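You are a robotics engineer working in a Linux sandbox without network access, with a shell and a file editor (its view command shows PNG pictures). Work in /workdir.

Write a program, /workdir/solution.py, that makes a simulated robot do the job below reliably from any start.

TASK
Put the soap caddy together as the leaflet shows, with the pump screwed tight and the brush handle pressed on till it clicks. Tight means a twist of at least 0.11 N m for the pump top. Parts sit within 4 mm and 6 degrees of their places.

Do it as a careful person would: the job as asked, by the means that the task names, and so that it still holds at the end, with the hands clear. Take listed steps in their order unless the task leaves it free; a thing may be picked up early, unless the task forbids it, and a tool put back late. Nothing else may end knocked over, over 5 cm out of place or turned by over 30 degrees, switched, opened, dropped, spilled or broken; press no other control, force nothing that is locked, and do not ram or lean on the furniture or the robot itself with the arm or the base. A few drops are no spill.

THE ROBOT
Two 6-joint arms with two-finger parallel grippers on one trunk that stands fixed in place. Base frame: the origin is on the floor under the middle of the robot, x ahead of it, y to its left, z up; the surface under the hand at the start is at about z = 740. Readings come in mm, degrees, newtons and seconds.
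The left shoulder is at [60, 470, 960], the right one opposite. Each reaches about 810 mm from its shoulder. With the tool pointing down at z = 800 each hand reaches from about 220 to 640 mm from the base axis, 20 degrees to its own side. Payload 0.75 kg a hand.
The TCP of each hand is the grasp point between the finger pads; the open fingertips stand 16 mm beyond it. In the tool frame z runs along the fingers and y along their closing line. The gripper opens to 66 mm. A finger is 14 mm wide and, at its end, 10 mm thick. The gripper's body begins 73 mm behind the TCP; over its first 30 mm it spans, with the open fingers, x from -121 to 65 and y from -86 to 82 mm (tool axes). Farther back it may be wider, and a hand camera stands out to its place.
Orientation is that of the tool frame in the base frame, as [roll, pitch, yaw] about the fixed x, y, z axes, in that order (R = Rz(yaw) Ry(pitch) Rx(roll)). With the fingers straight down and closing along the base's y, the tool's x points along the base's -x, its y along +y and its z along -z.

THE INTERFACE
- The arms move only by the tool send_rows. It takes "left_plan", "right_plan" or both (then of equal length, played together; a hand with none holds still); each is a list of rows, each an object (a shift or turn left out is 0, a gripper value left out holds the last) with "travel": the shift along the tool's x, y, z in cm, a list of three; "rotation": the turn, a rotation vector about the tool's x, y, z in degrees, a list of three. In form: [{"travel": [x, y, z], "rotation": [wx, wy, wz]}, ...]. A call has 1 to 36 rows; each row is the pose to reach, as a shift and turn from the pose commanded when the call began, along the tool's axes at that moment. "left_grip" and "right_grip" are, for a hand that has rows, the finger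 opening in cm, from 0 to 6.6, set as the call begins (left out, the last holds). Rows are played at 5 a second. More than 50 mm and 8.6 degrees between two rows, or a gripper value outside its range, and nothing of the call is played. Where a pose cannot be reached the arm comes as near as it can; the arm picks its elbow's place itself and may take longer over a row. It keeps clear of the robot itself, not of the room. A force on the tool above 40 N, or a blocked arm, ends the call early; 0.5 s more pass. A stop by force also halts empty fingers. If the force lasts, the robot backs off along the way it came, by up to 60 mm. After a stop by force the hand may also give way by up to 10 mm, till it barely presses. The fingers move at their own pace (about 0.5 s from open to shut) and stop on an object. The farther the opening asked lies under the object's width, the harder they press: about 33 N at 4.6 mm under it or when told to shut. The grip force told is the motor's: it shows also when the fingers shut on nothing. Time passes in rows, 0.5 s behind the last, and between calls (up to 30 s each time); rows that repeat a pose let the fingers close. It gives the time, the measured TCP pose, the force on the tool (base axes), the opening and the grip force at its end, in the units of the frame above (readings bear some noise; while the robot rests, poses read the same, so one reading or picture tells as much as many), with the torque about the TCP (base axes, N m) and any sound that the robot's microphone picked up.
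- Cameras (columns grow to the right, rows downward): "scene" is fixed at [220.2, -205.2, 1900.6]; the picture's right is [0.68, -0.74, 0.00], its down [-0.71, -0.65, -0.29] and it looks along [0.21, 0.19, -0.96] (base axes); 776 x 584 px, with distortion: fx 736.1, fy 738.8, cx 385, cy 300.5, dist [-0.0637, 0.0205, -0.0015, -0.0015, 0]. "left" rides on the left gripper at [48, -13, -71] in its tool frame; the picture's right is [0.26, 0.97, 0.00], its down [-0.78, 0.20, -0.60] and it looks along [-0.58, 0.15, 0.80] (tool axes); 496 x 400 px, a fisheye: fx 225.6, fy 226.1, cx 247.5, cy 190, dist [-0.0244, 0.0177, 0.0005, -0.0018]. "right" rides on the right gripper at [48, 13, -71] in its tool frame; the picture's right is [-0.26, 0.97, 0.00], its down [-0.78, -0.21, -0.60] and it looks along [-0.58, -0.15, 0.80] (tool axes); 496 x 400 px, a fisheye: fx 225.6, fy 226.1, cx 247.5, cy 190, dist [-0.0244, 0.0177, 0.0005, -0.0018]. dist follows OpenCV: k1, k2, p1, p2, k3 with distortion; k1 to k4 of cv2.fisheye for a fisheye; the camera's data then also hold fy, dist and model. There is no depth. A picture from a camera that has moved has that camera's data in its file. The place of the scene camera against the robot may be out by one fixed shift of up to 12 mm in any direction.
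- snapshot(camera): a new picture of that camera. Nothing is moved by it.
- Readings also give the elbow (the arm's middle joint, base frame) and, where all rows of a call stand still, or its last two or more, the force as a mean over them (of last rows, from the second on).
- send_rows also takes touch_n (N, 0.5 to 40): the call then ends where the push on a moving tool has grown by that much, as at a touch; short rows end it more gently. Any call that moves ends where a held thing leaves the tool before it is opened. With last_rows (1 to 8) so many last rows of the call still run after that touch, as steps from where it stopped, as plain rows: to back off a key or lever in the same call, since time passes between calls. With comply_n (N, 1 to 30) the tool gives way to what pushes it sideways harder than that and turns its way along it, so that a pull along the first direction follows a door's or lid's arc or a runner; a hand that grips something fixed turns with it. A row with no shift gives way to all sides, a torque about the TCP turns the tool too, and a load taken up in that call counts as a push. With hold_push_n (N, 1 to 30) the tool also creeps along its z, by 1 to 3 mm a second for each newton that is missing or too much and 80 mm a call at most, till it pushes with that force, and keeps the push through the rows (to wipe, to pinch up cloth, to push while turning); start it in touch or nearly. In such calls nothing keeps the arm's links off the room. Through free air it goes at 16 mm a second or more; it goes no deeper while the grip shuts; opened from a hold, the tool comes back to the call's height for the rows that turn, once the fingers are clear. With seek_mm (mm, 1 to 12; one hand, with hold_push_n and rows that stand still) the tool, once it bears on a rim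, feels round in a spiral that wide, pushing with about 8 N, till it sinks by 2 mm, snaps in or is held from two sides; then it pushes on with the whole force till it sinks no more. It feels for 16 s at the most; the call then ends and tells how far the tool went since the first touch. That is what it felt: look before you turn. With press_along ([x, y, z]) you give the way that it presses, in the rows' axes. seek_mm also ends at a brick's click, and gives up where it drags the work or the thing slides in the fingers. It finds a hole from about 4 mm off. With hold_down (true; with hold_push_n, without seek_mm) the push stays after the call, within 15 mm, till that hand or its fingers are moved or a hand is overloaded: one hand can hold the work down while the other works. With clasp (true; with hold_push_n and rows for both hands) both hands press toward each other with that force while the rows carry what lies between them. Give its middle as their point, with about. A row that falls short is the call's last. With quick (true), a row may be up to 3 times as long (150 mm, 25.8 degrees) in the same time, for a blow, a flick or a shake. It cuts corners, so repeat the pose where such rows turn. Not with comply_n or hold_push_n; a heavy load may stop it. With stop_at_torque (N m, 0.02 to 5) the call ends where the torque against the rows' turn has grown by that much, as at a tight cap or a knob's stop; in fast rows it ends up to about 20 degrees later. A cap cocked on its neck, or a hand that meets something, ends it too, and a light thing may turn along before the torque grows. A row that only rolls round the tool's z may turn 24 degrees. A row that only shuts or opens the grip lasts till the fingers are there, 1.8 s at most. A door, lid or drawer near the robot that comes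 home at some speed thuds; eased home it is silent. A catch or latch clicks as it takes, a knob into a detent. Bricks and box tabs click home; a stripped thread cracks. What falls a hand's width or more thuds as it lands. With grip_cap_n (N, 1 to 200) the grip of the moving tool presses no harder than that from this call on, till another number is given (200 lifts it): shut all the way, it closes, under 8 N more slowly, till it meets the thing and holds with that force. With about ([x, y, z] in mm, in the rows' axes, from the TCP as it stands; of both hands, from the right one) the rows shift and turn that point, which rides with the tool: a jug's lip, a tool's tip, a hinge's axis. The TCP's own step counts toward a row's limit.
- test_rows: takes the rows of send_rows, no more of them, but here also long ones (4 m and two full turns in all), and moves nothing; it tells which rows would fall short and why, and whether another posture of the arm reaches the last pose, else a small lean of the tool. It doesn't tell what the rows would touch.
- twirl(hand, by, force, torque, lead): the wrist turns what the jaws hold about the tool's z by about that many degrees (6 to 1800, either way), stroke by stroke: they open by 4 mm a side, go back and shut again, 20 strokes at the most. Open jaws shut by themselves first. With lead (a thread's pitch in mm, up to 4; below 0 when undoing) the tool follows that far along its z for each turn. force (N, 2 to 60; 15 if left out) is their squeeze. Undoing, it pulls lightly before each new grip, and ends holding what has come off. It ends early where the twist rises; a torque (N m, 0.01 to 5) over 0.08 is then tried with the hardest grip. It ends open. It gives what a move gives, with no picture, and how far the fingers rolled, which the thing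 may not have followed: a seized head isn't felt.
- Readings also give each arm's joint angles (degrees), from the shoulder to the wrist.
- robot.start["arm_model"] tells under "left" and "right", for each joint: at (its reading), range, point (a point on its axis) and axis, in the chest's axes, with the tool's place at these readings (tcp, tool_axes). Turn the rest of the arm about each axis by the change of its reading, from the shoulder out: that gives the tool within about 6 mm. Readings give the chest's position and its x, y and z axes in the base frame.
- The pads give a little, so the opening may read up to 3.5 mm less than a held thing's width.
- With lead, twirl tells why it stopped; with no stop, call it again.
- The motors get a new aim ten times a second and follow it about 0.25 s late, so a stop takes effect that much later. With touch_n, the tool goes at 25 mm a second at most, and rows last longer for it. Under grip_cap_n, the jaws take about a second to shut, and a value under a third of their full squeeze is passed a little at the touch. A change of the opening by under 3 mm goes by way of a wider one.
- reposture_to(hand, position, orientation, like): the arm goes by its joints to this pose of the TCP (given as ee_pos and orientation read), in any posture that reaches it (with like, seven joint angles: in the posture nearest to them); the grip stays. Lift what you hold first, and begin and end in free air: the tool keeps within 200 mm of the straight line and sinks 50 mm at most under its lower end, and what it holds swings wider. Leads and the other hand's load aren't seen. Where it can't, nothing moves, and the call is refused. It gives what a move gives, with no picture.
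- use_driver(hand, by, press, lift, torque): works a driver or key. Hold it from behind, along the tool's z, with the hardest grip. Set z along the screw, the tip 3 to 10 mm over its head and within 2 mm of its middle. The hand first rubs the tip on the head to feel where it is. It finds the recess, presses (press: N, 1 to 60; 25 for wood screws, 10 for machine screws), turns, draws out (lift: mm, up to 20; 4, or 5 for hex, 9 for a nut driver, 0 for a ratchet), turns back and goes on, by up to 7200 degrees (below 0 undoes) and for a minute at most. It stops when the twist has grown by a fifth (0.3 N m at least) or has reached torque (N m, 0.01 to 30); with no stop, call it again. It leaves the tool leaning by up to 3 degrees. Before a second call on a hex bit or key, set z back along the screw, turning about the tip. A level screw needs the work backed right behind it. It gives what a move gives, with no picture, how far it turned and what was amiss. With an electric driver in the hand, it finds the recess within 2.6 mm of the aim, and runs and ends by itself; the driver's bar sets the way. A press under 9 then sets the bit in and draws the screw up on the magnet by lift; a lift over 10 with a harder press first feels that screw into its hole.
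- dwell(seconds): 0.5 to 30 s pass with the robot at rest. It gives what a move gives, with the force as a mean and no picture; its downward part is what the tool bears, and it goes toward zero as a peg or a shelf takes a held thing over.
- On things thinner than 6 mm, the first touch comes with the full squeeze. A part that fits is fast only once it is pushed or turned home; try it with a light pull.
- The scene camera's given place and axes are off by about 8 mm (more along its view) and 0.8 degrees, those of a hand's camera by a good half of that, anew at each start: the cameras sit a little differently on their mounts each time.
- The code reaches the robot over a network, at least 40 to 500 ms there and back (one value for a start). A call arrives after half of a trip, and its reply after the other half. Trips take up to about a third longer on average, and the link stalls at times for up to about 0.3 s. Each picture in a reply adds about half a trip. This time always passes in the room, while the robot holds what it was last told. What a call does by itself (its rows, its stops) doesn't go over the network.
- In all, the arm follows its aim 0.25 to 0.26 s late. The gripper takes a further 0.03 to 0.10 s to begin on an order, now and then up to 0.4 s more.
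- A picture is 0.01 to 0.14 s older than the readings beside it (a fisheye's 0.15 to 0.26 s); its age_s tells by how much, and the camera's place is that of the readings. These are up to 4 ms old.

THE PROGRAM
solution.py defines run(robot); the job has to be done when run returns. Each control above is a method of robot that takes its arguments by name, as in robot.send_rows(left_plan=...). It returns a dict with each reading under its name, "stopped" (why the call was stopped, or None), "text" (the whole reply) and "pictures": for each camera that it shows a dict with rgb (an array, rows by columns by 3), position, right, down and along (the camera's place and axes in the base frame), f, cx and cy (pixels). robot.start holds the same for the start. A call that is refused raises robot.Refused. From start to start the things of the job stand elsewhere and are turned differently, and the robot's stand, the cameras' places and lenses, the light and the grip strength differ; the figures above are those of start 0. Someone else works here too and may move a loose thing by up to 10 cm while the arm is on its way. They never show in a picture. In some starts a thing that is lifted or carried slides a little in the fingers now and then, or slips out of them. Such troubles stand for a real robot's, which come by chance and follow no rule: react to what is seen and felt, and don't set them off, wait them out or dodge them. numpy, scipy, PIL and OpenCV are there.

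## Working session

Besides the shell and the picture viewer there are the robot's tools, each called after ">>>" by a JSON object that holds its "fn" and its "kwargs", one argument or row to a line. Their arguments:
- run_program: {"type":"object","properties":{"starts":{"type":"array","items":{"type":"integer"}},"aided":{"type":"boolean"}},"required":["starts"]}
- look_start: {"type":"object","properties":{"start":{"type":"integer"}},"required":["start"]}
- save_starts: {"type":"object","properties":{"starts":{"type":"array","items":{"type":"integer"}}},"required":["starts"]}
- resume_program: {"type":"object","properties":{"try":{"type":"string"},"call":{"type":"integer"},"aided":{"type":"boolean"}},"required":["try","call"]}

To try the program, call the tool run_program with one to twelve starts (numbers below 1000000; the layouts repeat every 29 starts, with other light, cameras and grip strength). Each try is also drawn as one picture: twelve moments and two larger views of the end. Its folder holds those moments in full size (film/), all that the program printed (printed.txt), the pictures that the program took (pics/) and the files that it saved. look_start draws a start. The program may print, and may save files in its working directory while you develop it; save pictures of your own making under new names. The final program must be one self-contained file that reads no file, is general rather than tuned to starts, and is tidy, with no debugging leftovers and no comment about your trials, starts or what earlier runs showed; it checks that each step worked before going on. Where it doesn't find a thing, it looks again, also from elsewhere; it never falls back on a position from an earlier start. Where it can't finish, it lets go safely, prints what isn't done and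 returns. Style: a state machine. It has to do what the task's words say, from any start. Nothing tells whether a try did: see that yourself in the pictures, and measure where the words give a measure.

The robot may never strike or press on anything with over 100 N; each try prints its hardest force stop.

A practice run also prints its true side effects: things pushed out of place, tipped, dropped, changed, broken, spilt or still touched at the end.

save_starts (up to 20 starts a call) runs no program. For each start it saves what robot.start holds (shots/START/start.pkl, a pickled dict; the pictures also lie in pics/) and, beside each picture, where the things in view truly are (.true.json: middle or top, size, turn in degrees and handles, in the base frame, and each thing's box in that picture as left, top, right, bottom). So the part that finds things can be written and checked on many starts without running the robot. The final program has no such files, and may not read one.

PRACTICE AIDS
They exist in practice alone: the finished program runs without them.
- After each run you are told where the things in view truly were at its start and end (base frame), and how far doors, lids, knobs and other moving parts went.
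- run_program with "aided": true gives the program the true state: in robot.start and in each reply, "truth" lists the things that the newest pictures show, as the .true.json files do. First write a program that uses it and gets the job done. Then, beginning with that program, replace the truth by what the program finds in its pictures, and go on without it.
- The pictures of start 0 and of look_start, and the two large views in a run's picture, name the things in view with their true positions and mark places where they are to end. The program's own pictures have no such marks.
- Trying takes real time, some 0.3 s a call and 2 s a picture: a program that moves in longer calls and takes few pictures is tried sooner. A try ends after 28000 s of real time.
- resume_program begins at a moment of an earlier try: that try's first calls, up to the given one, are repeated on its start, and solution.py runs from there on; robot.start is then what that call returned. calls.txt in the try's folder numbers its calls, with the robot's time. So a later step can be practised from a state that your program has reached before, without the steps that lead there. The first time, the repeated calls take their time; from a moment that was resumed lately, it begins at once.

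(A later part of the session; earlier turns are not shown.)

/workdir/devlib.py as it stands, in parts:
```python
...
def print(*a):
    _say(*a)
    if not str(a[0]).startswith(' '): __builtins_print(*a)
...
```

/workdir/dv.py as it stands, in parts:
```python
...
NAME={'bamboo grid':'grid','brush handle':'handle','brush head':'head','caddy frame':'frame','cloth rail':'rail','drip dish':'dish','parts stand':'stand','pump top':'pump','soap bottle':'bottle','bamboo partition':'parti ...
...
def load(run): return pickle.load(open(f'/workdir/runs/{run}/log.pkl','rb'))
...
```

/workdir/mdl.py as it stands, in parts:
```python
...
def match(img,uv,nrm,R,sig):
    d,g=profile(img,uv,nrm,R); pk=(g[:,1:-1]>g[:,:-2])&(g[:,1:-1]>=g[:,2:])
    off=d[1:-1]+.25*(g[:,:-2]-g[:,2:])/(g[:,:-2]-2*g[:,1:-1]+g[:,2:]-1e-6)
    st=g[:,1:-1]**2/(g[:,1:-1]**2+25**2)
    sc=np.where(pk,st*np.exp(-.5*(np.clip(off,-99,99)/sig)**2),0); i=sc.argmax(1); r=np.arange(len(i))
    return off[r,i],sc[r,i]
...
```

```bash
cd /workdir && export OMP_NUM_THREADS=1 OPENBLAS_NUM_THREADS=1; cat dv.py; grep -v -E '^   look' runs/041_start179/trace.txt | cut -c1-200 | sed -n 255,270p; sed -n 1,140p src/b_shape.py
```

```text
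import sys,pickle,json,time
sys.path.insert(0,'/workdir/src')
from b_shape import *
np.set_printoptions(precision=2,suppress=True,linewidth=200)
NAME={'bamboo grid':'grid','brush handle':'handle','brush head':'head','caddy frame':'frame','cloth rail':'rail','drip dish':'dish','parts stand':'stand','pump top':'pump','soap bottle':'bottle','bamboo partition':'partition'}
def campose(p): return pose(p['position'],Rotation.from_matrix(np.array([p['right'],p['down'],p['along']]).T).as_matrix())
def things(s):
    seen={}
    for c in ['scene','left','right']:
        for t in json.load(open(f'/workdir/shots/{s}/pics/000_{c}.true.json'))['things']:
            if t['name'] in NAME and 'size' in t: seen[(t['name'],tuple(t['centre']))]=t
    return list(seen.values())
def start(s): return pickle.load(open(f'/workdir/shots/{s}/start.pkl','rb'))
from h_job import *
def read_q(r,h):
    q=np.array(r[h+'_joint angles'])[[0,1,3,4,5,6]]*JOINT_SIGN[h]
    p=inverse(h,pose(r[h+'_ee_pos'],Rotation.from_euler('xyz',r[h+'_orientation'],degrees=True).as_matrix()),q)
    return p if p is not None and np.abs(p-q).max()<.5 else q
def feed(w,r):
    for h in HANDS: w.read(h,read_q(r,h),r[h+'_gripper_width'])
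def overlay(w,view,names,f=2,crop=None):
    im=cv2.resize(view.cam['rgb'][...,::-1],None,fx=f,fy=f,interpolation=cv2.INTER_CUBIC)
    for n in names:
        e=w.edges(view,n,w.x,3)
        if not e.count: continue
        ok=e.support(np.zeros(6),.6).max(-1)>.25
        for u,m,k in zip((e.uv+.5)*f-.5,e.normal,ok):
            t=np.array([m[1],-m[0]])*1.5; cv2.line(im,tuple(np.round((u-t)*16).astype(int)),tuple(np.round((u+t)*16).astype(int)),(255,255,0) if k else (255,0,255),1,cv2.LINE_AA,4)
    if crop is not None: im=im[int(crop[1]*f):int(crop[3]*f),int(crop[0]*f):int(crop[2]*f)]
    return im
def tile(ims,nc,out='v/a.png'):
    H=max(i.shape[0] for i in ims); W=max(i.shape[1] for i in ims)
    ims=[cv2.copyMakeBorder(i,0,H-i.shape[0],0,W-i.shape[1],cv2.BORDER_CONSTANT) for i in ims]
    while len(ims)%nc: ims.append(ims[0]*0)
    cv2.imwrite('/workdir/'+out,np.vstack([np.hstack(ims[i:i+nc]) for i in range(0,len(ims),nc)]))
def load(run): return pickle.load(open(f'/workdir/runs/{run}/log.pkl','rb'))
Plan=Leg
def rp(r,h): return pose(r[h+'_ee_pos'],Rotation.from_euler('xyz',r[h+'_orientation'],degrees=True).as_matrix())
SPOTS=[np.array([x,y]) for x in(330,510,690) for y in(-340,-170,0,170,340)]
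def truth_err(w,truth):
    o={}
    for t in truth or []:
        n=NAME.get(t['name'])
        if n=='partition' and 'size' in t:
            c=[m for m in('partition 1','partition 2') if m in w.base]
            if c: n=min(c,key=lambda m:norm(apply(w.where(m),SHAPES[m].middle)-t['centre']))
        if n in w.base and 'size' in t: o[n]=apply(w.where(n),SHAPES[n].middle)-t['centre']
    return o
import io
class _U(pickle.Unpickler):
    def persistent_load(s,n):
        if n.startswith('view:'): v=View.__new__(View); v.__dict__=_U(open(n[5:],'rb')).load(); return v
        return globals().get(n)
def undump(b):
    o=_U(io.BytesIO(b)).load()
    for w in (o,getattr(o[0],'world',None) if isinstance(o,tuple) else None):
        if isinstance(w,World): w.x=w.x
    return o
def ck(run,n):
    import glob
    f=sorted(glob.glob(f'/workdir/runs/{run}/ck/{n}*'))[-1]
    return undump(open(f,'rb').read())[0]
def picfile(run,L,n):
    import glob
    ns=[e['n'] for e in L if e['name']=='snapshot']; k=ns.index(n)-len(ns)
    return [f for f in sorted(glob.glob(f'/workdir/runs/{run}/pics/*.png')) if '/000_' not in f][k]
def viewof(run,L,n,when='after'):
    e=[e for e in L if e['n']==n][0]; c=e['k']['camera']; cam=dict(e['r']['pictures'][c]); cam['rgb']=cv2.imread(picfile(run,L,n))[...,::-1].copy()
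    w=undump(e[when]); return w,w.view(c,cam)
425 carry handle t=982 real=1973
426 watch handle t=987 real=1978
427 insert handle t=994 real=1991
    arrive [0.  1.7 0.7] [ 0.8  1.1 -3.3  0.5  0.7  2.6]
  hover [ 0.8  0.8 15.3 -0.1 -0.4  0. ] [0.3 0.3 0.4 0.5 0.5 3.4]
    arrive [-1.4 -0.5 -2.4] [ 1.5  3.9 -2.3 -1.2  3.5  0.1]
    arrive [0.6 0.9 1.5] [ 0.9 -0.2 -2.7 -2.1  1.2  0.7]
    arrive [0.6 0.9 0.3] [ 0.1  1.3 -3.  -0.1  0.8 -0.7]
    arrive [0.3 0.5 0.4] [ 0.2  1.1 -2.8 -0.5  1.7  0.5]
  settled [ 0.6  0.1 13.4 -0.  -0.  -0. ]
  lowered -4.0 [ 2.9  2.7  0.9  0.3 -0.6  0. ]
438 press handle t=1020 real=2032
  pressed [ 0.4  6.1 -4.5  0.6 -0.1 -0. ] [-1.1, -2.1, 22.2] 0
  pressed [-0.3  6.4 -5.1  1.  -0.  -0. ] [0.0, -0.6, 36.6] 0
In press: the handle doesn't go home
444 recover handle t=1029 real=2072
from a_geo import *
# ---------------------------------------------------------------- shapes

GROUND, CREAM, BAMBOO, GREEN, BROWN, ORANGE, RED, WOOD, BRISTLE, STEEL, BLACK, WHITE, ROBOT = range(13)


class Shape:
    """A thing as convex solids, with the edges that a camera can find on it and the extra berth that it is given."""

    def __init__(self, berth=0.0):
        self.solids, self.edges, self.outlines, self.berth = [], [], [], berth

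    def solid(self, material, corners):
        corners = np.array(corners, float)
        planes = ConvexHull(corners).equations
        planes = planes[np.unique(np.round(planes, 3), axis=0, return_index=True)[1]]
        middle = (corners.min(0) + corners.max(0)) / 2
        self.solids.append((material, corners, planes, middle, norm(corners - middle).max()))

    def line(self, a, b, step=5.0):
        a, b = np.array(a, float), np.array(b, float)
        n = max(1, round(norm(b - a) / step))
        self.edges += [np.r_[a + (i + 0.5) / n * (b - a), (b - a) / n, 0] for i in range(n)]

    def box(self, material, a, b, step=5.0):
        corners = np.array(list(itertools.product(*zip(a, b))), float)
        self.solid(material, corners)
        for i, bit in itertools.product(range(8), (1, 2, 4)):
            if step and not i & bit:
                self.line(corners[i], corners[i | bit], step)

    def circle(self, r, z, M=I4, smooth=False):
        """A round edge; a smooth one shows only where it is part of the outline."""
        n = int(12 + 0.8 * r)
        for a in np.arange(n) * 2 * np.pi / n:
            along = np.array([-np.sin(a), np.cos(a), 0]) * 2 * np.pi * r / n
            self.edges.append(np.r_[apply(M, [r * np.cos(a), r * np.sin(a), z]), M[:3, :3] @ along, smooth])

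    def turned(self, material, profile, M=I4, step=4.0):
        """A convex body of revolution about M's z through the profile's (radius, height) pairs."""
        a = np.arange(20) * np.pi / 10
        self.solid(material, apply(M, np.vstack([np.c_[r * np.cos(a), r * np.sin(a), z + 0 * a] for r, z in profile])))
        for (r0, z0), (r1, z1) in zip(profile, profile[1:]):
            length = np.hypot(r1 - r0, z1 - z0)
            n = max(1, round(length / step)) if step else 0
            for f in (np.arange(n) + 0.5) / max(n, 1):
                self.outlines.append(np.r_[M[:3].T.ravel(), r0 + f * (r1 - r0), z0 + f * (z1 - z0), (r1 - r0) / (z1 - z0), length / n])

    def done(self):
        self.edges, self.outlines = np.reshape(self.edges, (-1, 7)), np.reshape(self.outlines, (-1, 16))
        self.corners = np.vstack([s[1] for s in self.solids])
        self.low, self.high = self.corners.min(0), self.corners.max(0)
        self.middle = (self.low + self.high) / 2
        self.radius = norm(self.corners - self.middle).max()
        self.planes = np.vstack([s[2] for s in self.solids])
        self.firsts = np.cumsum([0] + [len(s[2]) for s in self.solids[:-1]])
        return self

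    def points(self):
        """Points along the edges of the solids, the farther apart the wider the berth."""
        step, points = 3.5 + self.berth, [self.corners]
        for _, corners, *_ in self.solids:
            hull = ConvexHull(corners)
            for face, (simplex, neighbours) in enumerate(zip(hull.simplices, hull.neighbors)):
                for i, other in enumerate(neighbours):
                    if other > face and hull.equations[face, :3] @ hull.equations[other, :3] < 0.9999:
                        a, b = corners[np.delete(simplex, i)]
                        points.append(np.linspace(a, b, 2 + int(norm(b - a) / step)))
        points = np.vstack(points)
        return points[np.unique(np.round(points / (0.7 * step)), axis=0, return_index=True)[1]]

    def skin(self):
        """Points just under the surface, each followed by its material."""
        random, points = np.random.default_rng(0), []
        hulls = [ConvexHull(s[1]) for s in self.solids]
        total = sum(hull.area**0.7 for hull in hulls)
        for (material, corners, *_), hull in zip(self.solids, hulls):
            faces = corners[hull.simplices]
            area = norm(np.cross(faces[:, 1] - faces[:, 0], faces[:, 2] - faces[:, 0]))
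            k = random.choice(len(faces), int(240 * hull.area**0.7 / total), p=area / area.sum())
            on = np.einsum("nk,nkj->nj", random.dirichlet([0.6] * 3, len(k)), faces[k])
            points.append(np.c_[on - hull.equations[k, :3], np.full(len(k), material)])
        return np.vstack(points)

    def samples(self, eye):
        """Points on the edges and on the round outlines seen from eye, the stretch each stands for, and which are smooth."""
        points, stretches = [self.edges[:, :3]], [self.edges[:, 3:6]]
        axes, origin = self.outlines[:, :9].reshape(-1, 3, 3), self.outlines[:, 9:12]
        r, z, slope, length = self.outlines[:, 12:].T
        c = np.einsum("nij,nj->ni", axes, eye - origin)
        cos = (r - slope * (z - c[:, 2])) / (np.hypot(c[:, 0], c[:, 1]) + 1e-9)
        there = np.abs(cos) < 0.97
        for side in (-1, 1):
            a = np.arctan2(c[:, 1], c[:, 0]) + side * np.arccos(np.clip(cos, -1, 1))
            point = np.c_[r * np.cos(a), r * np.sin(a), z]
            along = unit(np.c_[slope * np.cos(a), slope * np.sin(a), 1 + 0 * a]) * length[:, None]
            points.append((np.einsum("nij,ni->nj", axes, point) + origin)[there])
            stretches.append(np.einsum("nij,ni->nj", axes, along)[there])
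        points = np.vstack(points)
        return points, np.vstack(stretches), np.r_[self.edges[:, 6], np.zeros(len(points) - len(self.edges))] > 0

    def cast(self, eye, rays):
        """How far unit rays from eye go till they meet the shape, and the material there. Solids of GROUND don't show."""
        far, what = np.full(len(rays), np.inf), np.zeros(len(rays), int)
        for material, _, planes, middle, radius in (s for s in self.solids if s[0] != GROUND):
            v = middle - eye
            k = np.flatnonzero(v @ v - np.maximum(rays @ v, 0) ** 2 < radius**2)
            rate = rays[k] @ planes[:, :3].T
            t = -(planes[:, :3] @ eye + planes[:, 3]) / np.where(rate == 0, 1e-12, rate)
            enter, leave = np.where(rate < 0, t, 0).max(1), np.where(rate >= 0, t, np.inf).min(1)
            hit = (enter < leave) & (enter < far[k])
            far[k[hit]], what[k[hit]] = enter[hit], material
        return far, what

    def distances(self, points):
        """A lower bound of each point's distance from the shape, below zero inside."""
        return np.maximum.reduceat(self.planes[:, :3] @ points.T + self.planes[:, 3:], self.firsts).min(0)

    def gap(self, points, limit):
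        """The least of those distances, and limit at the most."""
        return self.distances(points[(np.abs(points - self.middle) < self.high - self.middle + limit).all(1)]).min(initial=limit)


def clearance(moving, fixed, limit):
    """The least gap between two lists of things, less their berths, and limit at the most."""
    centres = np.array([apply(M, shape.middle) for shape, M in fixed])
    sizes = np.array([shape.radius + shape.berth for shape, _ in fixed])
    for shape, M in moving:
        for i in np.flatnonzero(norm(centres - apply(M, shape.middle)) < sizes + shape.radius + shape.berth + limit):
            thing, D = fixed[i][0], inv(fixed[i][1]) @ M
            berth = shape.berth + thing.berth
            if (np.abs(apply(D, shape.middle) - thing.middle) < thing.high - thing.middle + shape.radius + berth + limit).all():
                limit = thing.gap(apply(D, shape.points), limit + berth) - berth
                limit = shape.gap(apply(inv(D), thing.points), limit + berth) - berth
    return limit


SIDES = (-1, 1)
```

```bash
cd /workdir && export OMP_NUM_THREADS=1 OPENBLAS_NUM_THREADS=1; sed -n 140,290p src/b_shape.py; sed -n 1,110p src/f_plan.py
```

```text
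SIDES = (-1, 1)
CELL_Y, DISH_FLOOR, SOCKET_X, SOCKET_Y, SOCKET_TOP = -13.9, 10.0, 80.2, 37.2, 36.0
SLOT_X, CELL_X, RAIL_BAR = 41.1, 70.6, 135.2


def dish_shape():
    s = Shape()
    s.box(CREAM, (-113, -52, 0), (113, 52, 8))
    for u in SIDES:
        s.box(CREAM, (u * 101.2, CELL_Y - 35.5, 8), (u * 108.1, CELL_Y + 35.5, 26.9), 0)
        for x, y in ((101.2, 30.2), (108.1, 35.5)):
            s.line((u * x, CELL_Y - y, 26.9), (u * x, CELL_Y + y, 26.9))
            for v in SIDES:
                s.line((u * 23.3, CELL_Y + v * y, 26.9), (u * x, CELL_Y + v * y, 26.9))
                s.line((u * 23.3, CELL_Y + v * y, 8), (u * 23.3, CELL_Y + v * y, 26.9))
        for v in SIDES:
            s.box(CREAM, (u * 23.3, CELL_Y + v * 30.2, 8), (u * 108.1, CELL_Y + v * 35.5, 26.9), 0)
        socket = pose((u * SOCKET_X, SOCKET_Y, 0))
        s.turned(CREAM, [(10.4, 8), (10.4, SOCKET_TOP)], socket)
        s.circle(10.4, SOCKET_TOP, socket)
        s.circle(6.2, SOCKET_TOP, socket)
    return s.done()


def grid_shape():
    s = Shape()
    s.box(BAMBOO, (-100, -28.9, 0), (100, 28.9, 8))
    return s.done()


def frame_shape():
    s = Shape()
    for u in SIDES:
        s.box(GREEN, (-100, u * 26.3, 0), (100, u * 28.9, 60), 0)
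        s.box(GREEN, (u * 97.5, -28.9, 0), (u * 100, 28.9, 60), 0)
        for z, (x, y) in itertools.product((0, 60), ((100, 28.9), (97.5, 26.3))):
            s.line((-x, u * y, z), (x, u * y, z))
            s.line((u * x, -y, z), (u * x, y, z))
        for v in SIDES:
            s.line((u * 100, v * 28.9, 0), (u * 100, v * 28.9, 60))
            for w in SIDES:
                s.box(GREEN, (u * SLOT_X + w * 3.3, v * 22.8, 0), (u * SLOT_X + w * 5.7, v * 26.3, 59.2), 0)
                s.line((u * SLOT_X + w * 3.3, v * 22.8, 59.2), (u * SLOT_X + w * 3.3, v * 26.3, 59.2))
    return s.done()


def partition_shape():
    s = Shape()
    s.box(BAMBOO, (-2.5, -25.5, 0), (2.5, 25.5, 74), 4)
    return s.done()


STAND_SLOTS = (pose((-50.1, 0, 8)), pose((-5.0, 0, 8)))


def stand_shape():
    s = Shape()
    s.box(BROWN, (-70, -30, 0), (70, 30, 7.7))
    post = pose((46.3, 0, 0))
    s.turned(BROWN, [(10.5, 7.7), (10.5, 82)], post)
    s.circle(10.5, 82, post)
    s.circle(4.6, 82, post)
    for slot, u in itertools.product(STAND_SLOTS, SIDES):
        s.box(BROWN, (slot[0, 3] + u * 3.3, -28, 7.7), (slot[0, 3] + u * 9.8, 28, 26), 0)
        s.line((slot[0, 3] + u * 9.8, -28, 26), (slot[0, 3] + u * 9.8, 28, 26))
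    return s.done()


def bottle_shape():
    s = Shape()
    s.turned(ORANGE, [(24.3, 0), (24.3, 83), (12.6, 93.6)])
    s.turned(ORANGE, [(10.8, 93.6), (10.8, 110)])
    for r, z in ((24.3, 0), (10.8, 110), (8.3, 110)):
        s.circle(r, z)
    s.circle(24.3, 83, smooth=True)
    return s.done()


def head_shape():
    s = Shape()
    s.turned(BRISTLE, [(20.5, 0), (20.5, 21)], step=0)
    s.turned(WOOD, [(23.85, 21), (23.85, 30.1)])
    s.turned(STEEL, [(4.6, 30.1), (4.6, 42)])
    for r, z in ((23.85, 21), (23.85, 30.1), (4.6, 42)):
        s.circle(r, z)
    return s.done()


def handle_shape():
    s = Shape()
    s.turned(RED, [(13.5, 0), (13.5, 8), (12.9, 16), (12.1, 23)])
    s.turned(RED, [(12.1, 23), (15.3, 30), (19.4, 36), (19.8, 42), (19.8, 48), (15.8, 53), (9.2, 55)], step=2)
    s.circle(13.5, 0)
    for r, z in ((19.4, 36), (19.8, 48), (15.8, 53), (9.2, 55)):
        s.circle(r, z, smooth=True)
    return s.done()


def rail_shape():
    s = Shape()
    bar = pose((0, 0, RAIL_BAR), rot_y(90))
    s.turned(WOOD, [(9, -56), (9, 56)], bar)
    for u in SIDES:
        leg = pose((u * SOCKET_X, 0, 0))
        s.turned(STEEL, [(3.8, 0), (3.8, RAIL_BAR - 12)], leg)
        s.turned(STEEL, [(3.8, u * 56), (3.8, u * 68)], bar)
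        s.turned(STEEL, [(4, -9), (4, 9)], pose((u * 75.5, 0, RAIL_BAR - 4.7), rot_y(-45 * u)), 0)
        s.circle(3.8, 0, leg)
        s.circle(9, u * 56, bar)
    return s.done()


def with_nozzle(s):
    s.box(BLACK, (-3.7, -35.3, 94), (3.7, -10, 100.3), 4)
    return s.done()


def pump_body():
    s = Shape()
    s.turned(WHITE, [(2.5, 0), (2.5, 57.4)])
    s.turned(BLACK, [(14.75, 57.4), (14.75, 75)])
    s.turned(STEEL, [(4.6, 75), (4.6, 89.9)])
    s.turned(BLACK, [(10.6, 89.9), (10.6, 100.3)])
    for r, z in ((2.5, 0), (14.75, 57.4), (14.75, 75), (10.6, 89.9), (10.6, 100.3)):
        s.circle(r, z)
    return s


def leaflet_shape():
    s = Shape(berth=6)
    corners = [(-210, 0, 2.5), (210, 0, 2.5), (210, 147, 263.5), (-210, 147, 263.5)]
    s.solid(CREAM, corners + [(x, y + 3, z) for x, y, z in corners])
    for a, b in zip(corners, corners[1:] + corners[:1]):
        s.line(a, b, 12)
    drawings = {GREEN: ([(18, 238), (30, 246), (79, 229), (69, 206), (18, 222)], [(-62, 52), (5, 38), (-4, 24), (-62, 40)],
                        [(3, 145), (68, 122), (59, 108), (3, 122)]),
                BAMBOO: ([(100, 22), (150, 22), (150, 51), (100, 51)], [(-90, 234), (-81, 242), (-19, 220), (-27, 211)]),
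                RED: ([(158, 27), (178, 27), (178, 47), (158, 47)],)}
    for material, outlines in drawings.items():
        for outline in outlines:
            s.solid(material, [(x, 0.491 * up - proud, 2.5 + 0.871 * up) for x, up in outline for proud in (0, 1)])
    return s.done()


SHAPES = {"leaflet": leaflet_shape(), "dish": dish_shape(), "grid": grid_shape(), "frame": frame_shape(),
          "stand": stand_shape(), "partition 1": partition_shape(), "partition 2": partition_shape(), "bottle": bottle_shape(),
          "head": head_shape(), "handle": handle_shape(), "rail": rail_shape(), "pump": with_nozzle(pump_body())}
NOZZLE, PUMP_BODY = with_nozzle(Shape()), pump_body().done()
from e_world import *
# ---------------------------------------------------------------- grips and places

FINGERTIP = np.array([0.0, 0.0, 16.5])
WIDE = 66.0
X, Y = I3[0], I3[1]


class Grip(NamedTuple):
    tool: np.ndarray  # the tool's pose in the part's frame
    width: float
    opening: float  # with which the fingers come and go
    cost: float


def pinches(point, closing, toward, width, depth, leans, cost=0.0, berth=12.0):
    """Grips on a point, depth behind the fingertips: from the given direction, leaning about the closing line."""
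    grips = []
    for lean in leans:
        z = from_vector(closing * lean) @ toward
        R = np.column_stack([np.cross(closing, z), closing, z])
        grips.append(Grip(pose(point - R @ (FINGERTIP - depth * UP), R), width, min(WIDE, width + berth), cost))
    return grips


def round_grips(height, width, depth, leans, cost=0.0, berth=12.0, step=15):
    """Grips from all sides on something that is round about the part's z."""
    return [g for a in range(0, 360, step) for g in pinches(height * UP, rot_z(a) @ Y, -UP, width, depth, leans, cost, berth)]


def plate_grips(point, closing, toward, width, cost):
    """Grips across a plate, with the fingertips level with its back, on which the point lies."""
    return [g for u in SIDES for lean in both_ways(48, 8)
            for g in pinches(point - toward * (1.2 + 0.06 * abs(lean)), u * closing, toward, width, 0, [lean], cost)]


STEEP = both_ways(60, 10)
SIDEWAYS, ASKEW = ([u * a for u in SIDES for a in leans] for leans in (range(75, 181, 15), range(45, 136, 15)))
GRIPS = {
    "grid": [g for x in (0, -8, 8, -14, 14, -35, 35, -60, 60, -85, 85) for g in plate_grips(x * X, Y, -UP, 57.8, abs(x) / 30)]
            + [g for u, v, x in itertools.product(SIDES, SIDES, (-60, -20, 20, 60))
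               for g in pinches(np.array([x, 18 * v, 4]), u * UP, -v * Y, 8, 6, both_ways(45, 15), 1 + abs(x) / 30)],
    "frame": [g for u in SIDES for x in (0, -25, 25, -55, 55, -80, 80) for skew, z, depth in ((0, 42, 12), (-9, 50, 6), (9, 50, 6))
              for g in pinches(np.array([x, 0, z]), u * rot_x(skew) @ Y, rot_x(skew) @ -UP, 57.8, depth, both_ways(56, 8),
                               (x / 40) ** 2 + abs(skew) / 4)]
             + [g for u, v, x in itertools.product(SIDES, SIDES, (0, -40, 40, -75, 75))
                for g in pinches(np.array([x, 27 * v, 30]), u * UP, -v * Y, 60, 12, both_ways(45, 15), 1 + (x / 50) ** 2)],
    "partition 1": [g for u in SIDES for y in (0, -14, 14) for z, cost in ((52, 0), (62, 0.7), (70, 2))
                    for g in pinches(np.array([0, y, z]), u * X, -UP, 5, 8, both_ways(70, 10), cost + abs(y) / 20, 14)]
                   + [g for u, v, z in itertools.product(SIDES, SIDES, (15, 37, 59))
                      for g in pinches(np.array([0, 17 * v, z]), u * X, -v * Y, 5, 8, both_ways(45, 15), 1, 14)]
                   + [g for v in SIDES for z in (10, 22, 37, 52, 66) for g in plate_grips(np.array([2.5 * v, 0, z]), Y, v * X, 51, 1 + abs(z - 37) / 30)],
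    "bottle": round_grips(73, 48.6, 8, STEEP) + round_grips(103, 21.6, 6, STEEP, 1.0, 16) + round_grips(40, 48.6, 10, SIDEWAYS, 0.5),
    "head": round_grips(36.5, 9.2, 5, both_ways(25, 5), 0.0, 10) + round_grips(25.5, 47.7, 6, [*both_ways(60, 15), *SIDEWAYS], 1.0),
    "handle": round_grips(42, 39.6, 12, STEEP) + round_grips(43, 39.6, 7, [*STEEP, *SIDEWAYS], 0.7) + round_grips(9, 27, 7, SIDEWAYS, 1.0),
    "pump": round_grips(66, 29.5, 10, both_ways(140, 10)) + round_grips(38, 5, 5, ASKEW, 1.5) + round_grips(14, 5, 5, ASKEW, 3.0),
    "rail": [g for x in (0, -22, 22, -44, 44) for a in range(0, 360, 10) for skew in (0, -20, 20, -35, 35)
             for g in pinches(np.array([x, 0, RAIL_BAR]), rot_x(a) @ Y, rot_x(a) @ -UP, 18, 7, [skew], abs(x) / 40 + abs(skew) / 30)],
}
GRIPS["partition 2"] = GRIPS["partition 1"]
SHALLOW_GRIPS = {"pump": [g for height, width, cost in ((66, 29.5, 2), (82, 9.2, 3), (46, 5, 3), (30, 5, 3.5))
                          for g in round_grips(height, width, 3.5, [u * a for u in SIDES for a in range(50, 131, 8)], cost, 8, 5)]}


class Place(NamedTuple):
    holder: object  # the part that takes it, or None for a pose in the base frame
    seat: np.ndarray  # its pose there
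    gates: tuple = ()  # the heights over the seat at which it meets its guides
    turns: tuple = (0,)  # the turns about its own z that make no difference
    play: float = 0.0  # how far it can shift in its guides
    push: float = 5.0  # the newtons that take it home
    drop: float = 4.0  # from how high it falls home when let go

    @property
    def entry(self):
        return max(self.gates, default=0)

    def turned(self, angle):
        return self._replace(seat=self.seat @ pose(R=rot_z(angle)))


ROUND, TWO_WAYS = tuple(range(0, 360, 15)), (0, 180)
PLACES = {"grid": Place("dish", pose((0, CELL_Y, DISH_FLOOR)), (17,), TWO_WAYS, 1.3, drop=10),
          "frame": Place("dish", pose((0, CELL_Y, DISH_FLOOR + 8)), (9,), TWO_WAYS, 1.3),
          "partition 1": Place("frame", pose((-SLOT_X, 0, 0)), (60,), TWO_WAYS, 0.8),
          "partition 2": Place("frame", pose((SLOT_X, 0, 0)), (60,), TWO_WAYS, 0.8),
          "bottle": Place("frame", pose((-CELL_X, 0, 0)), (74,), ROUND, 2.6),
          "pump": Place("bottle", pose((0, 0, 47.5)), (62.5, 5.5), ROUND, 0.8),
          "head": Place("frame", pose((CELL_X, 0, 0)), (60,), ROUND, 3.0),
          "handle": Place("head", pose((0, 0, 32.1)), (10,), ROUND, 0.3, 25),
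          "rail": Place("dish", pose((0, SOCKET_Y, DISH_FLOOR)), (26,), TWO_WAYS, 0.8, 12)}


# ---------------------------------------------------------------- planning

def block(low, high, berth):
    s = Shape(berth)
    s.box(GROUND, low, high, 0)
    s.points = s.done().corners
    return s, I4


FURNITURE = [block((150, -900, 600), (1200, 900, TABLE), 0), block((-300, -700, 600), (178, 700, 835), 10)]
SIDE_BENCH = block((150, 0, 600), (1200, 600, TABLE), 0)[0]
WORKSPACE = np.array([220.0, -430, TABLE]), np.array([780.0, 430, TABLE + 150])
STANDOFF, RISE, HOVER = 55.0, 35.0, 14.0


def other(hand):
    return HANDS[hand == "left"]
```

```bash
cd /workdir && export OMP_NUM_THREADS=1 OPENBLAS_NUM_THREADS=1; cat > t25.py <<'E'
from dv import *
L=load('041_start179')['log']
for e in L:
    if 428<=e['n']<=446:
        r=e['r']; T={NAME[t['name']]:t for t in (r or {}).get('truth',[]) if t['name'] in ('brush handle','brush head') and 'centre' in t}
        print(e['n'],e['name'],e['k'].get('camera',''),r.get('right_ee_pos'),r.get('right_gripper_width'),r.get('right_wrist_force'),{k:(v['centre'],v.get('tilt')) for k,v in T.items()},r.get('heard'))
E
python t25.py; for r in runs/03[5-9]* runs/04*; do grep -v -E '^   look|^    arrive' $r/trace.txt | awk -v r=$r '/insert handle/{f=1;next} f&&/^[0-9]/{f=0} f&&/settled/{s=$0} f&&/lowered/{print r, s, $0}' | cut -c6-150; done
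```

```text
428 snapshot right None None None {'head': ([367.0, -37.0, 779.0], 0), 'handle': ([367.0, -36.0, 865.0], 5)} None
429 snapshot left None None None {'head': ([367.0, -37.0, 779.0], 0), 'handle': ([367.0, -36.0, 865.0], 5)} None
430 send_rows  [364.9, -37.3, 860.8] 37.3 [0.2, 1.0, 2.1] {'head': ([367.0, -37.0, 779.0], 0), 'handle': ([367.0, -36.0, 838.0], 5)} None
431 send_rows  [366.1, -36.3, 854.8] 37.3 [0.5, 0.9, 0.2] {'head': ([367.0, -37.0, 779.0], 0), 'handle': ([368.0, -36.0, 833.0], 5)} None
432 snapshot right None None None {'head': ([367.0, -37.0, 779.0], 0), 'handle': ([368.0, -36.0, 832.0], 5)} None
433 snapshot left None None None {'head': ([367.0, -37.0, 779.0], 0), 'handle': ([368.0, -36.0, 832.0], 5)} None
434 send_rows  [365.1, -37.3, 850.1] 37.3 [-1.5, 0.5, 1.5] {'head': ([367.0, -37.0, 779.0], 0), 'handle': ([367.0, -37.0, 828.0], 5)} None
435 send_rows  [366.8, -36.4, 854.0] 37.3 [-0.3, 0.7, 1.3] {'head': ([367.0, -37.0, 779.0], 0), 'handle': ([369.0, -36.0, 832.0], 5)} None
436 send_rows  [366.9, -36.4, 852.8] 37.3 [1.0, 1.0, 1.0] {'head': ([367.0, -37.0, 779.0], 0), 'handle': ([369.0, -36.0, 831.0], 5)} None
437 send_rows  [366.7, -36.7, 852.9] 37.3 [-0.1, 1.3, 0.8] {'head': ([367.0, -37.0, 779.0], 0), 'handle': ([369.0, -36.0, 831.0], 5)} None
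438 send_rows  [365.9, -33.8, 840.4] 38.1 [0.9, 2.0, 7.6] {'head': ([368.0, -39.0, 779.0], 0), 'handle': ([367.0, -35.0, 819.0], 11)} None
439 send_rows  [362.5, -34.3, 835.2] 37.6 [-1.1, -2.1, 22.2] {'head': ([368.0, -38.0, 779.0], 1), 'handle': ([365.0, -35.0, 819.0], 10)} None
440 snapshot right None None None {'head': ([368.0, -38.0, 779.0], 1), 'handle': ([365.0, -35.0, 819.0], 10)} None
441 snapshot left None None None {'head': ([368.0, -38.0, 779.0], 1), 'handle': ([365.0, -35.0, 819.0], 10)} None
442 send_rows  [362.2, -34.5, 834.4] 37.0 [0.0, -0.6, 36.6] {'head': ([368.0, -38.0, 779.0], 1), 'handle': ([365.0, -35.0, 819.0], 10)} None
443 snapshot right None None None {'head': ([368.0, -38.0, 779.0], 1), 'handle': ([365.0, -35.0, 819.0], 10)} None
444 snapshot left None None None {'head': ([368.0, -38.0, 779.0], 1), 'handle': ([365.0, -35.0, 819.0], 10)} None
445 dwell  [361.8, -34.5, 834.3] 37.0 [-0.4, -1.4, 35.7] {'head': ([368.0, -38.0, 779.0], 1), 'handle': ([364.0, -35.0, 819.0], 10)} None
446 send_rows  [362.5, -34.0, 868.8] 37.0 [1.8, -0.6, -3.2] {'head': ([368.0, -38.0, 779.0], 0), 'handle': ([365.0, -34.0, 853.0], 9)} None
037_start117   settled [ 0.1  0.2 14.8 -0.2  0.2  0. ]   lowered -2.0 [ 1.5 -0.7  1.9 -0.1 -0.5  0. ]
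037_start123   settled [ 0.  -0.2 15.4 -0.2  0.3 -0. ]   lowered -2.0 [ 0.3 -1.7  1.5 -0.3  0.2 -0. ]
037_start125   settled [ 0.   0.2 15.   0.1 -0.2  0. ]   lowered -2.0 [ 1.6 -0.8  3.4  0.  -0.5  0. ]
037_start127   settled [-0.3 -0.3 14.4 -0.  -0.1  0. ]   lowered -2.0 [ 1.7 -0.2  2.8 -0.1 -0.5  0. ]
037_start129   settled [-1.  -0.4 13.3 -0.  -0.1  0. ]   lowered -2.0 [-1.3 -0.9  2.1 -0.5  0.3 -0. ]
037_start79   settled [-0.2  0.3 15.8 -0.   0.   0. ]   lowered -2.0 [ 1.3 -0.2  2.4  0.2 -0.2  0. ]
037_start86   settled [-0.2 -0.1 15.2 -0.3 -0.1 -0. ]   lowered -2.0 [ 0.2 -0.2  1.3  0.  -0.1  0. ]
038_start79   settled [ 0.  -0.3 15.7 -0.2 -0.  -0. ]   lowered -2.0 [ 2.6  0.4  2.9 -0.1 -0.5 -0. ]
039_start159   settled [ 0.5  0.3 14.9  0.2 -0.1 -0. ]   lowered -2.0 [ 0.7 -0.3  1.9 -0.1 -0.1 -0. ]
039_start160   settled [ 0.5  0.3 14.7  0.  -0.   0. ]   lowered -2.0 [ 1.2  0.1  1.4  0.  -0.3  0. ]
039_start161   settled [ 0.1  0.6 16.3 -0.  -0.2  0. ]   lowered -2.0 [ 1.3  1.   1.9 -0.1 -0.6  0. ]
039_start162   settled [ 0.1 -0.1 14.1 -0.1  0.   0. ]   lowered -2.0 [ 2.2 -0.4  2.2 -0.1 -0.5  0. ]
039_start163   settled [-0.  -0.2 15.1  0.  -0.1  0. ]   lowered -2.0 [ 1.  -0.   1.7  0.1 -0.4  0. ]
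039_start165   settled [ 0.1 -0.  13.7  0.2 -0.  -0. ]   lowered -2.0 [ 1.6 -0.3  1.5  0.2 -0.3  0. ]
039_start167   settled [ 0.1 -0.2 15.4 -0.  -0.2  0. ]   lowered -2.0 [ 1.4  0.5  2.1  0.  -0.5  0. ]
039_start169   settled [ 0.1 -0.2 13.8 -0.1  0.  -0. ]   lowered -2.0 [ 1.3  0.2  1.7 -0.  -0.1 -0. ]
039_start170   settled [-0.2 -0.  14.7  0.1  0.  -0. ]   lowered -2.0 [ 0.9  0.5  2.   0.1 -0.2  0. ]
039_start171   settled [-0.1  0.1 15.5  0.1 -0.1  0. ]   lowered -2.0 [ 1.   0.7  1.8  0.2 -0.4  0. ]
040_start116   settled [-0.1 -0.  12.  -0.  -0.1 -0. ]   lowered -4.0 [ 1.7 -0.1 -0.6  0.2 -0.5  0. ]
040_start124   settled [-0.2  0.  12.6 -0.   0.1  0. ]   lowered -4.0 [0.2 0.5 0.4 0.2 0.1 0. ]
040_start135   settled [ 0.1  0.4 13.5  0.   0.1  0. ]   lowered -4.0 [ 1.8  0.5 -0.4 -0.1 -0.2 -0. ]
040_start172   settled [-0.3 -0.3 13.6 -0.1 -0.1 -0. ]   lowered -4.0 [ 1.4 -0.5 -0.3 -0.2 -0.5 -0. ]
040_start174   settled [-0.6 -0.  12.2  0.  -0.   0. ]   lowered -4.0 [ 2.5  0.   0.   0.  -0.6  0. ]
040_start175   settled [-0.4 -0.3 14.3  0.1 -0.3  0. ]   lowered -4.0 [ 0.4 -1.2 -0.6 -0.3 -0.  -0. ]
040_start176   settled [ 0.1  0.3 12.  -0.   0.1 -0. ]   lowered -4.0 [ 0.1 -0.2 -0.8 -0.   0.1 -0. ]
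040_start31   settled [-0.3 -0.1 11.9 -0.1 -0.  -0. ]   lowered -4.0 [-0.5 -1.6  0.1 -0.6 -0.1 -0. ]
041_start173   settled [ 0.1 -0.4 12.2 -0.1 -0.1 -0. ]   lowered -4.0 [ 1.3 -0.1 -0.2  0.2 -0.3  0. ]
041_start177   settled [-0.3 -0.7 13.2  0.  -0.   0. ]   lowered -4.0 [ 1.  -0.2 -0.1  0.1 -0.1  0. ]
041_start178   settled [ 0.3  0.3 12.5  0.2 -0.   0. ]   lowered -4.0 [ 1.8 -0.9 -0.3 -0.2 -0.4 -0. ]
041_start179   settled [ 0.6  0.1 13.4 -0.  -0.  -0. ]   lowered -4.0 [ 2.9  2.7  0.9  0.3 -0.6  0. ]
041_start179   settled [ 0.  -0.1 13.4 -0.1 -0.  -0. ]   lowered -4.0 [ 0.8 -0.1 -0.5 -0.4 -0.3 -0. ]
041_start180   settled [-0.1 -0.5 13.1  0.  -0.   0. ]   lowered -4.0 [-0.4 -1.2 -0.3 -0.4 -0.  -0. ]
041_start182   settled [ 0.  -0.1 13.  -0.1 -0.   0. ]   lowered -4.0 [ 0.8  1.3 -0.7  0.3 -0.  -0. ]
041_start5156   settled [-0.2 -0.5 12.7 -0.   0.3  0. ]   lowered -4.0 [ 2.5  0.1  1.5  0.  -0.5  0. ]
041_start57   settled [ 0.4  0.2 12.1 -0.2  0.1  0. ]   lowered -4.0 [ 1.2  0.4 -0.5 -0.  -0.2 -0. ]
041_start81   settled [-0.1 -0.6 13.1  0.1 -0.2  0. ]   lowered -4.0 [ 0.5 -0.3  0.3  0.1 -0.2  0. ]
```

```bash
cd /workdir && export OMP_NUM_THREADS=1 OPENBLAS_NUM_THREADS=1; cat > t26.py <<'E'
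from dv import *
import glob,re
for d in sorted(glob.glob('runs/039*')+glob.glob('runs/04*')):
    R=d.split('/')[-1]; L={e['n']:e for e in load(R)['log']}
    s=''
    for l in open(d+'/trace.txt'):
        m=re.match(r'(\d+) (grip|lift|carry|insert|press|release) (handle)',l)
        if m:
            e=L[int(m[1])]; T=[t for t in (e['r'] or {}).get('truth',[]) if t['name']=='brush handle']
            s+=f' {m[2]}:{T[0].get("tilt") if T else None}'
    print(R,s)
E
python t26.py; grep -E '^   look 4(19|2.|3.) ' runs/041_start179/trace.txt | cut -c1-260; cat ov.py
```

```text
039_start159  grip:0 lift:0 carry:1 insert:0 press:0 release:0
039_start160  grip:0 lift:0 carry:0 insert:0 press:1 release:0
039_start161  grip:0 lift:0 carry:0 insert:1 press:1 release:0
039_start162  grip:0 lift:0 carry:0 insert:0 press:1 release:1
039_start163  grip:0 lift:0 carry:0 insert:1 press:0 release:0
039_start165  grip:0 lift:0 carry:0 insert:0 press:1 release:0
039_start167  grip:0 lift:0 carry:0 insert:0 press:1 release:0
039_start169  grip:0 lift:1 carry:1 insert:1 press:1 release:0
039_start170  grip:0 lift:1 carry:1 insert:0 press:0 release:0
039_start171  grip:0 lift:0 carry:0 insert:0 press:1 release:0
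040_start116  grip:0 lift:0 grip:80 lift:80 carry:80 insert:7 carry:7 grip:80 lift:80 carry:80 insert:2 press:1 release:1
040_start124  grip:0 lift:0 carry:1 insert:0 press:1 release:1 grip:0 release:0
040_start135  grip:0 lift:0 carry:0 insert:1 press:0 release:0 grip:0 release:0
040_start172  grip:0 lift:1 carry:1 insert:0 press:1 release:1 grip:0 release:1
040_start173 
040_start174  grip:0 lift:0 carry:0 insert:1 press:2 release:2 grip:0 release:1
040_start175  grip:0 lift:0 carry:0 insert:1 press:0 release:0 grip:0 release:0
040_start176  grip:0 lift:0 carry:1 insert:0 press:1 release:1
040_start31  grip:80 lift:80 carry:80 insert:1 press:1 release:1 grip:0 lift:0 carry:0 insert:1 press:1 release:1 grip:0 release:1
040_start5156 
041_start173  grip:0 lift:1 carry:1 insert:1 press:0 release:0
041_start177  grip:0 lift:0 carry:0 insert:1 press:0 release:0 grip:0 release:0
041_start178  grip:0 lift:0 carry:0 insert:0 press:1 release:1 grip:0 release:1
041_start179  grip:0 lift:0 carry:0 insert:5 press:11 carry:9 insert:49 press:51 release:52 grip:81 lift:81 carry:81 insert:3 press:1 release:1 grip:0 release:0
041_start180  grip:0 lift:1 carry:1 insert:8 carry:8 insert:2 press:1 release:1 grip:0 release:0
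041_start181 
041_start182  grip:0 lift:0 carry:0 insert:0 press:0 release:0 grip:0 release:0
041_start5156  grip:0 lift:0 carry:0 insert:0 press:4 release:4
041_start57  grip:0 lift:0 carry:0 insert:1 press:0 release:0 grip:0 release:0
041_start81  grip:0 lift:0 carry:1 insert:1 press:0 release:0 grip:0 release:0
   look 419 right 0.9s handle 1.00/0 stand 1.00/0 dish 0.84/1
   look 425 right 0.6s handle 0.92/0 dish 0.83/0 stand 1.00/1
   look 428 right 1.8s handle 0.80/0 head 0.86/1 dish 0.87/1 frame 0.95/2 stand 0.96/4 pump 0.91/2
   look 429 left 1.3s handle 0.92/2 head 0.72/1 frame 0.82/3 dish 0.96/5 pump 0.95/2 rail 0.98/1
   look 429 left 1.6s handle 0.94/2 head 0.90/0 frame 0.84/1 dish 0.96/3 pump 0.94/1 rail 0.98/6
   look 428 right 1.4s handle 0.87/1 head 0.78/0 dish 0.91/8 frame 0.96/3 stand 0.97/4 pump 0.93/1
   look 432 right 1.4s handle 0.83/1 dish 0.90/1 frame 0.96/2 stand 0.99/1 head 0.93/1
   look 433 left 1.0s handle 0.89/1 frame 0.84/0 dish 0.95/2 pump 0.93/2 rail 0.97/0
   look 433 left 1.5s handle 0.90/0 frame 0.84/1 dish 0.95/1 pump 0.92/1 rail 0.98/0
   look 432 right 1.9s handle 0.84/1 dish 0.91/2 frame 0.96/3 stand 0.99/1 head 0.93/2
# usage: ov.py run ncol scale n n n ... : overlays after each look
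from dv import *
R=sys.argv[1]; nc=int(sys.argv[2]); f=float(sys.argv[3]); L=load(R)['log']; ims=[]
for a in sys.argv[4:]:
    when='before' if a.endswith('b') else 'after'; n=int(a.rstrip('br'))
    w,v=viewof(R,L,n,when)
    im=overlay(w,v,[] if a.endswith('r') else [m for m in w.base if m!='leaflet'],f)
    cv2.putText(im,a,(5,20),0,.7,(255,255,255),2); ims.append(im)
tile(ims,nc)
```

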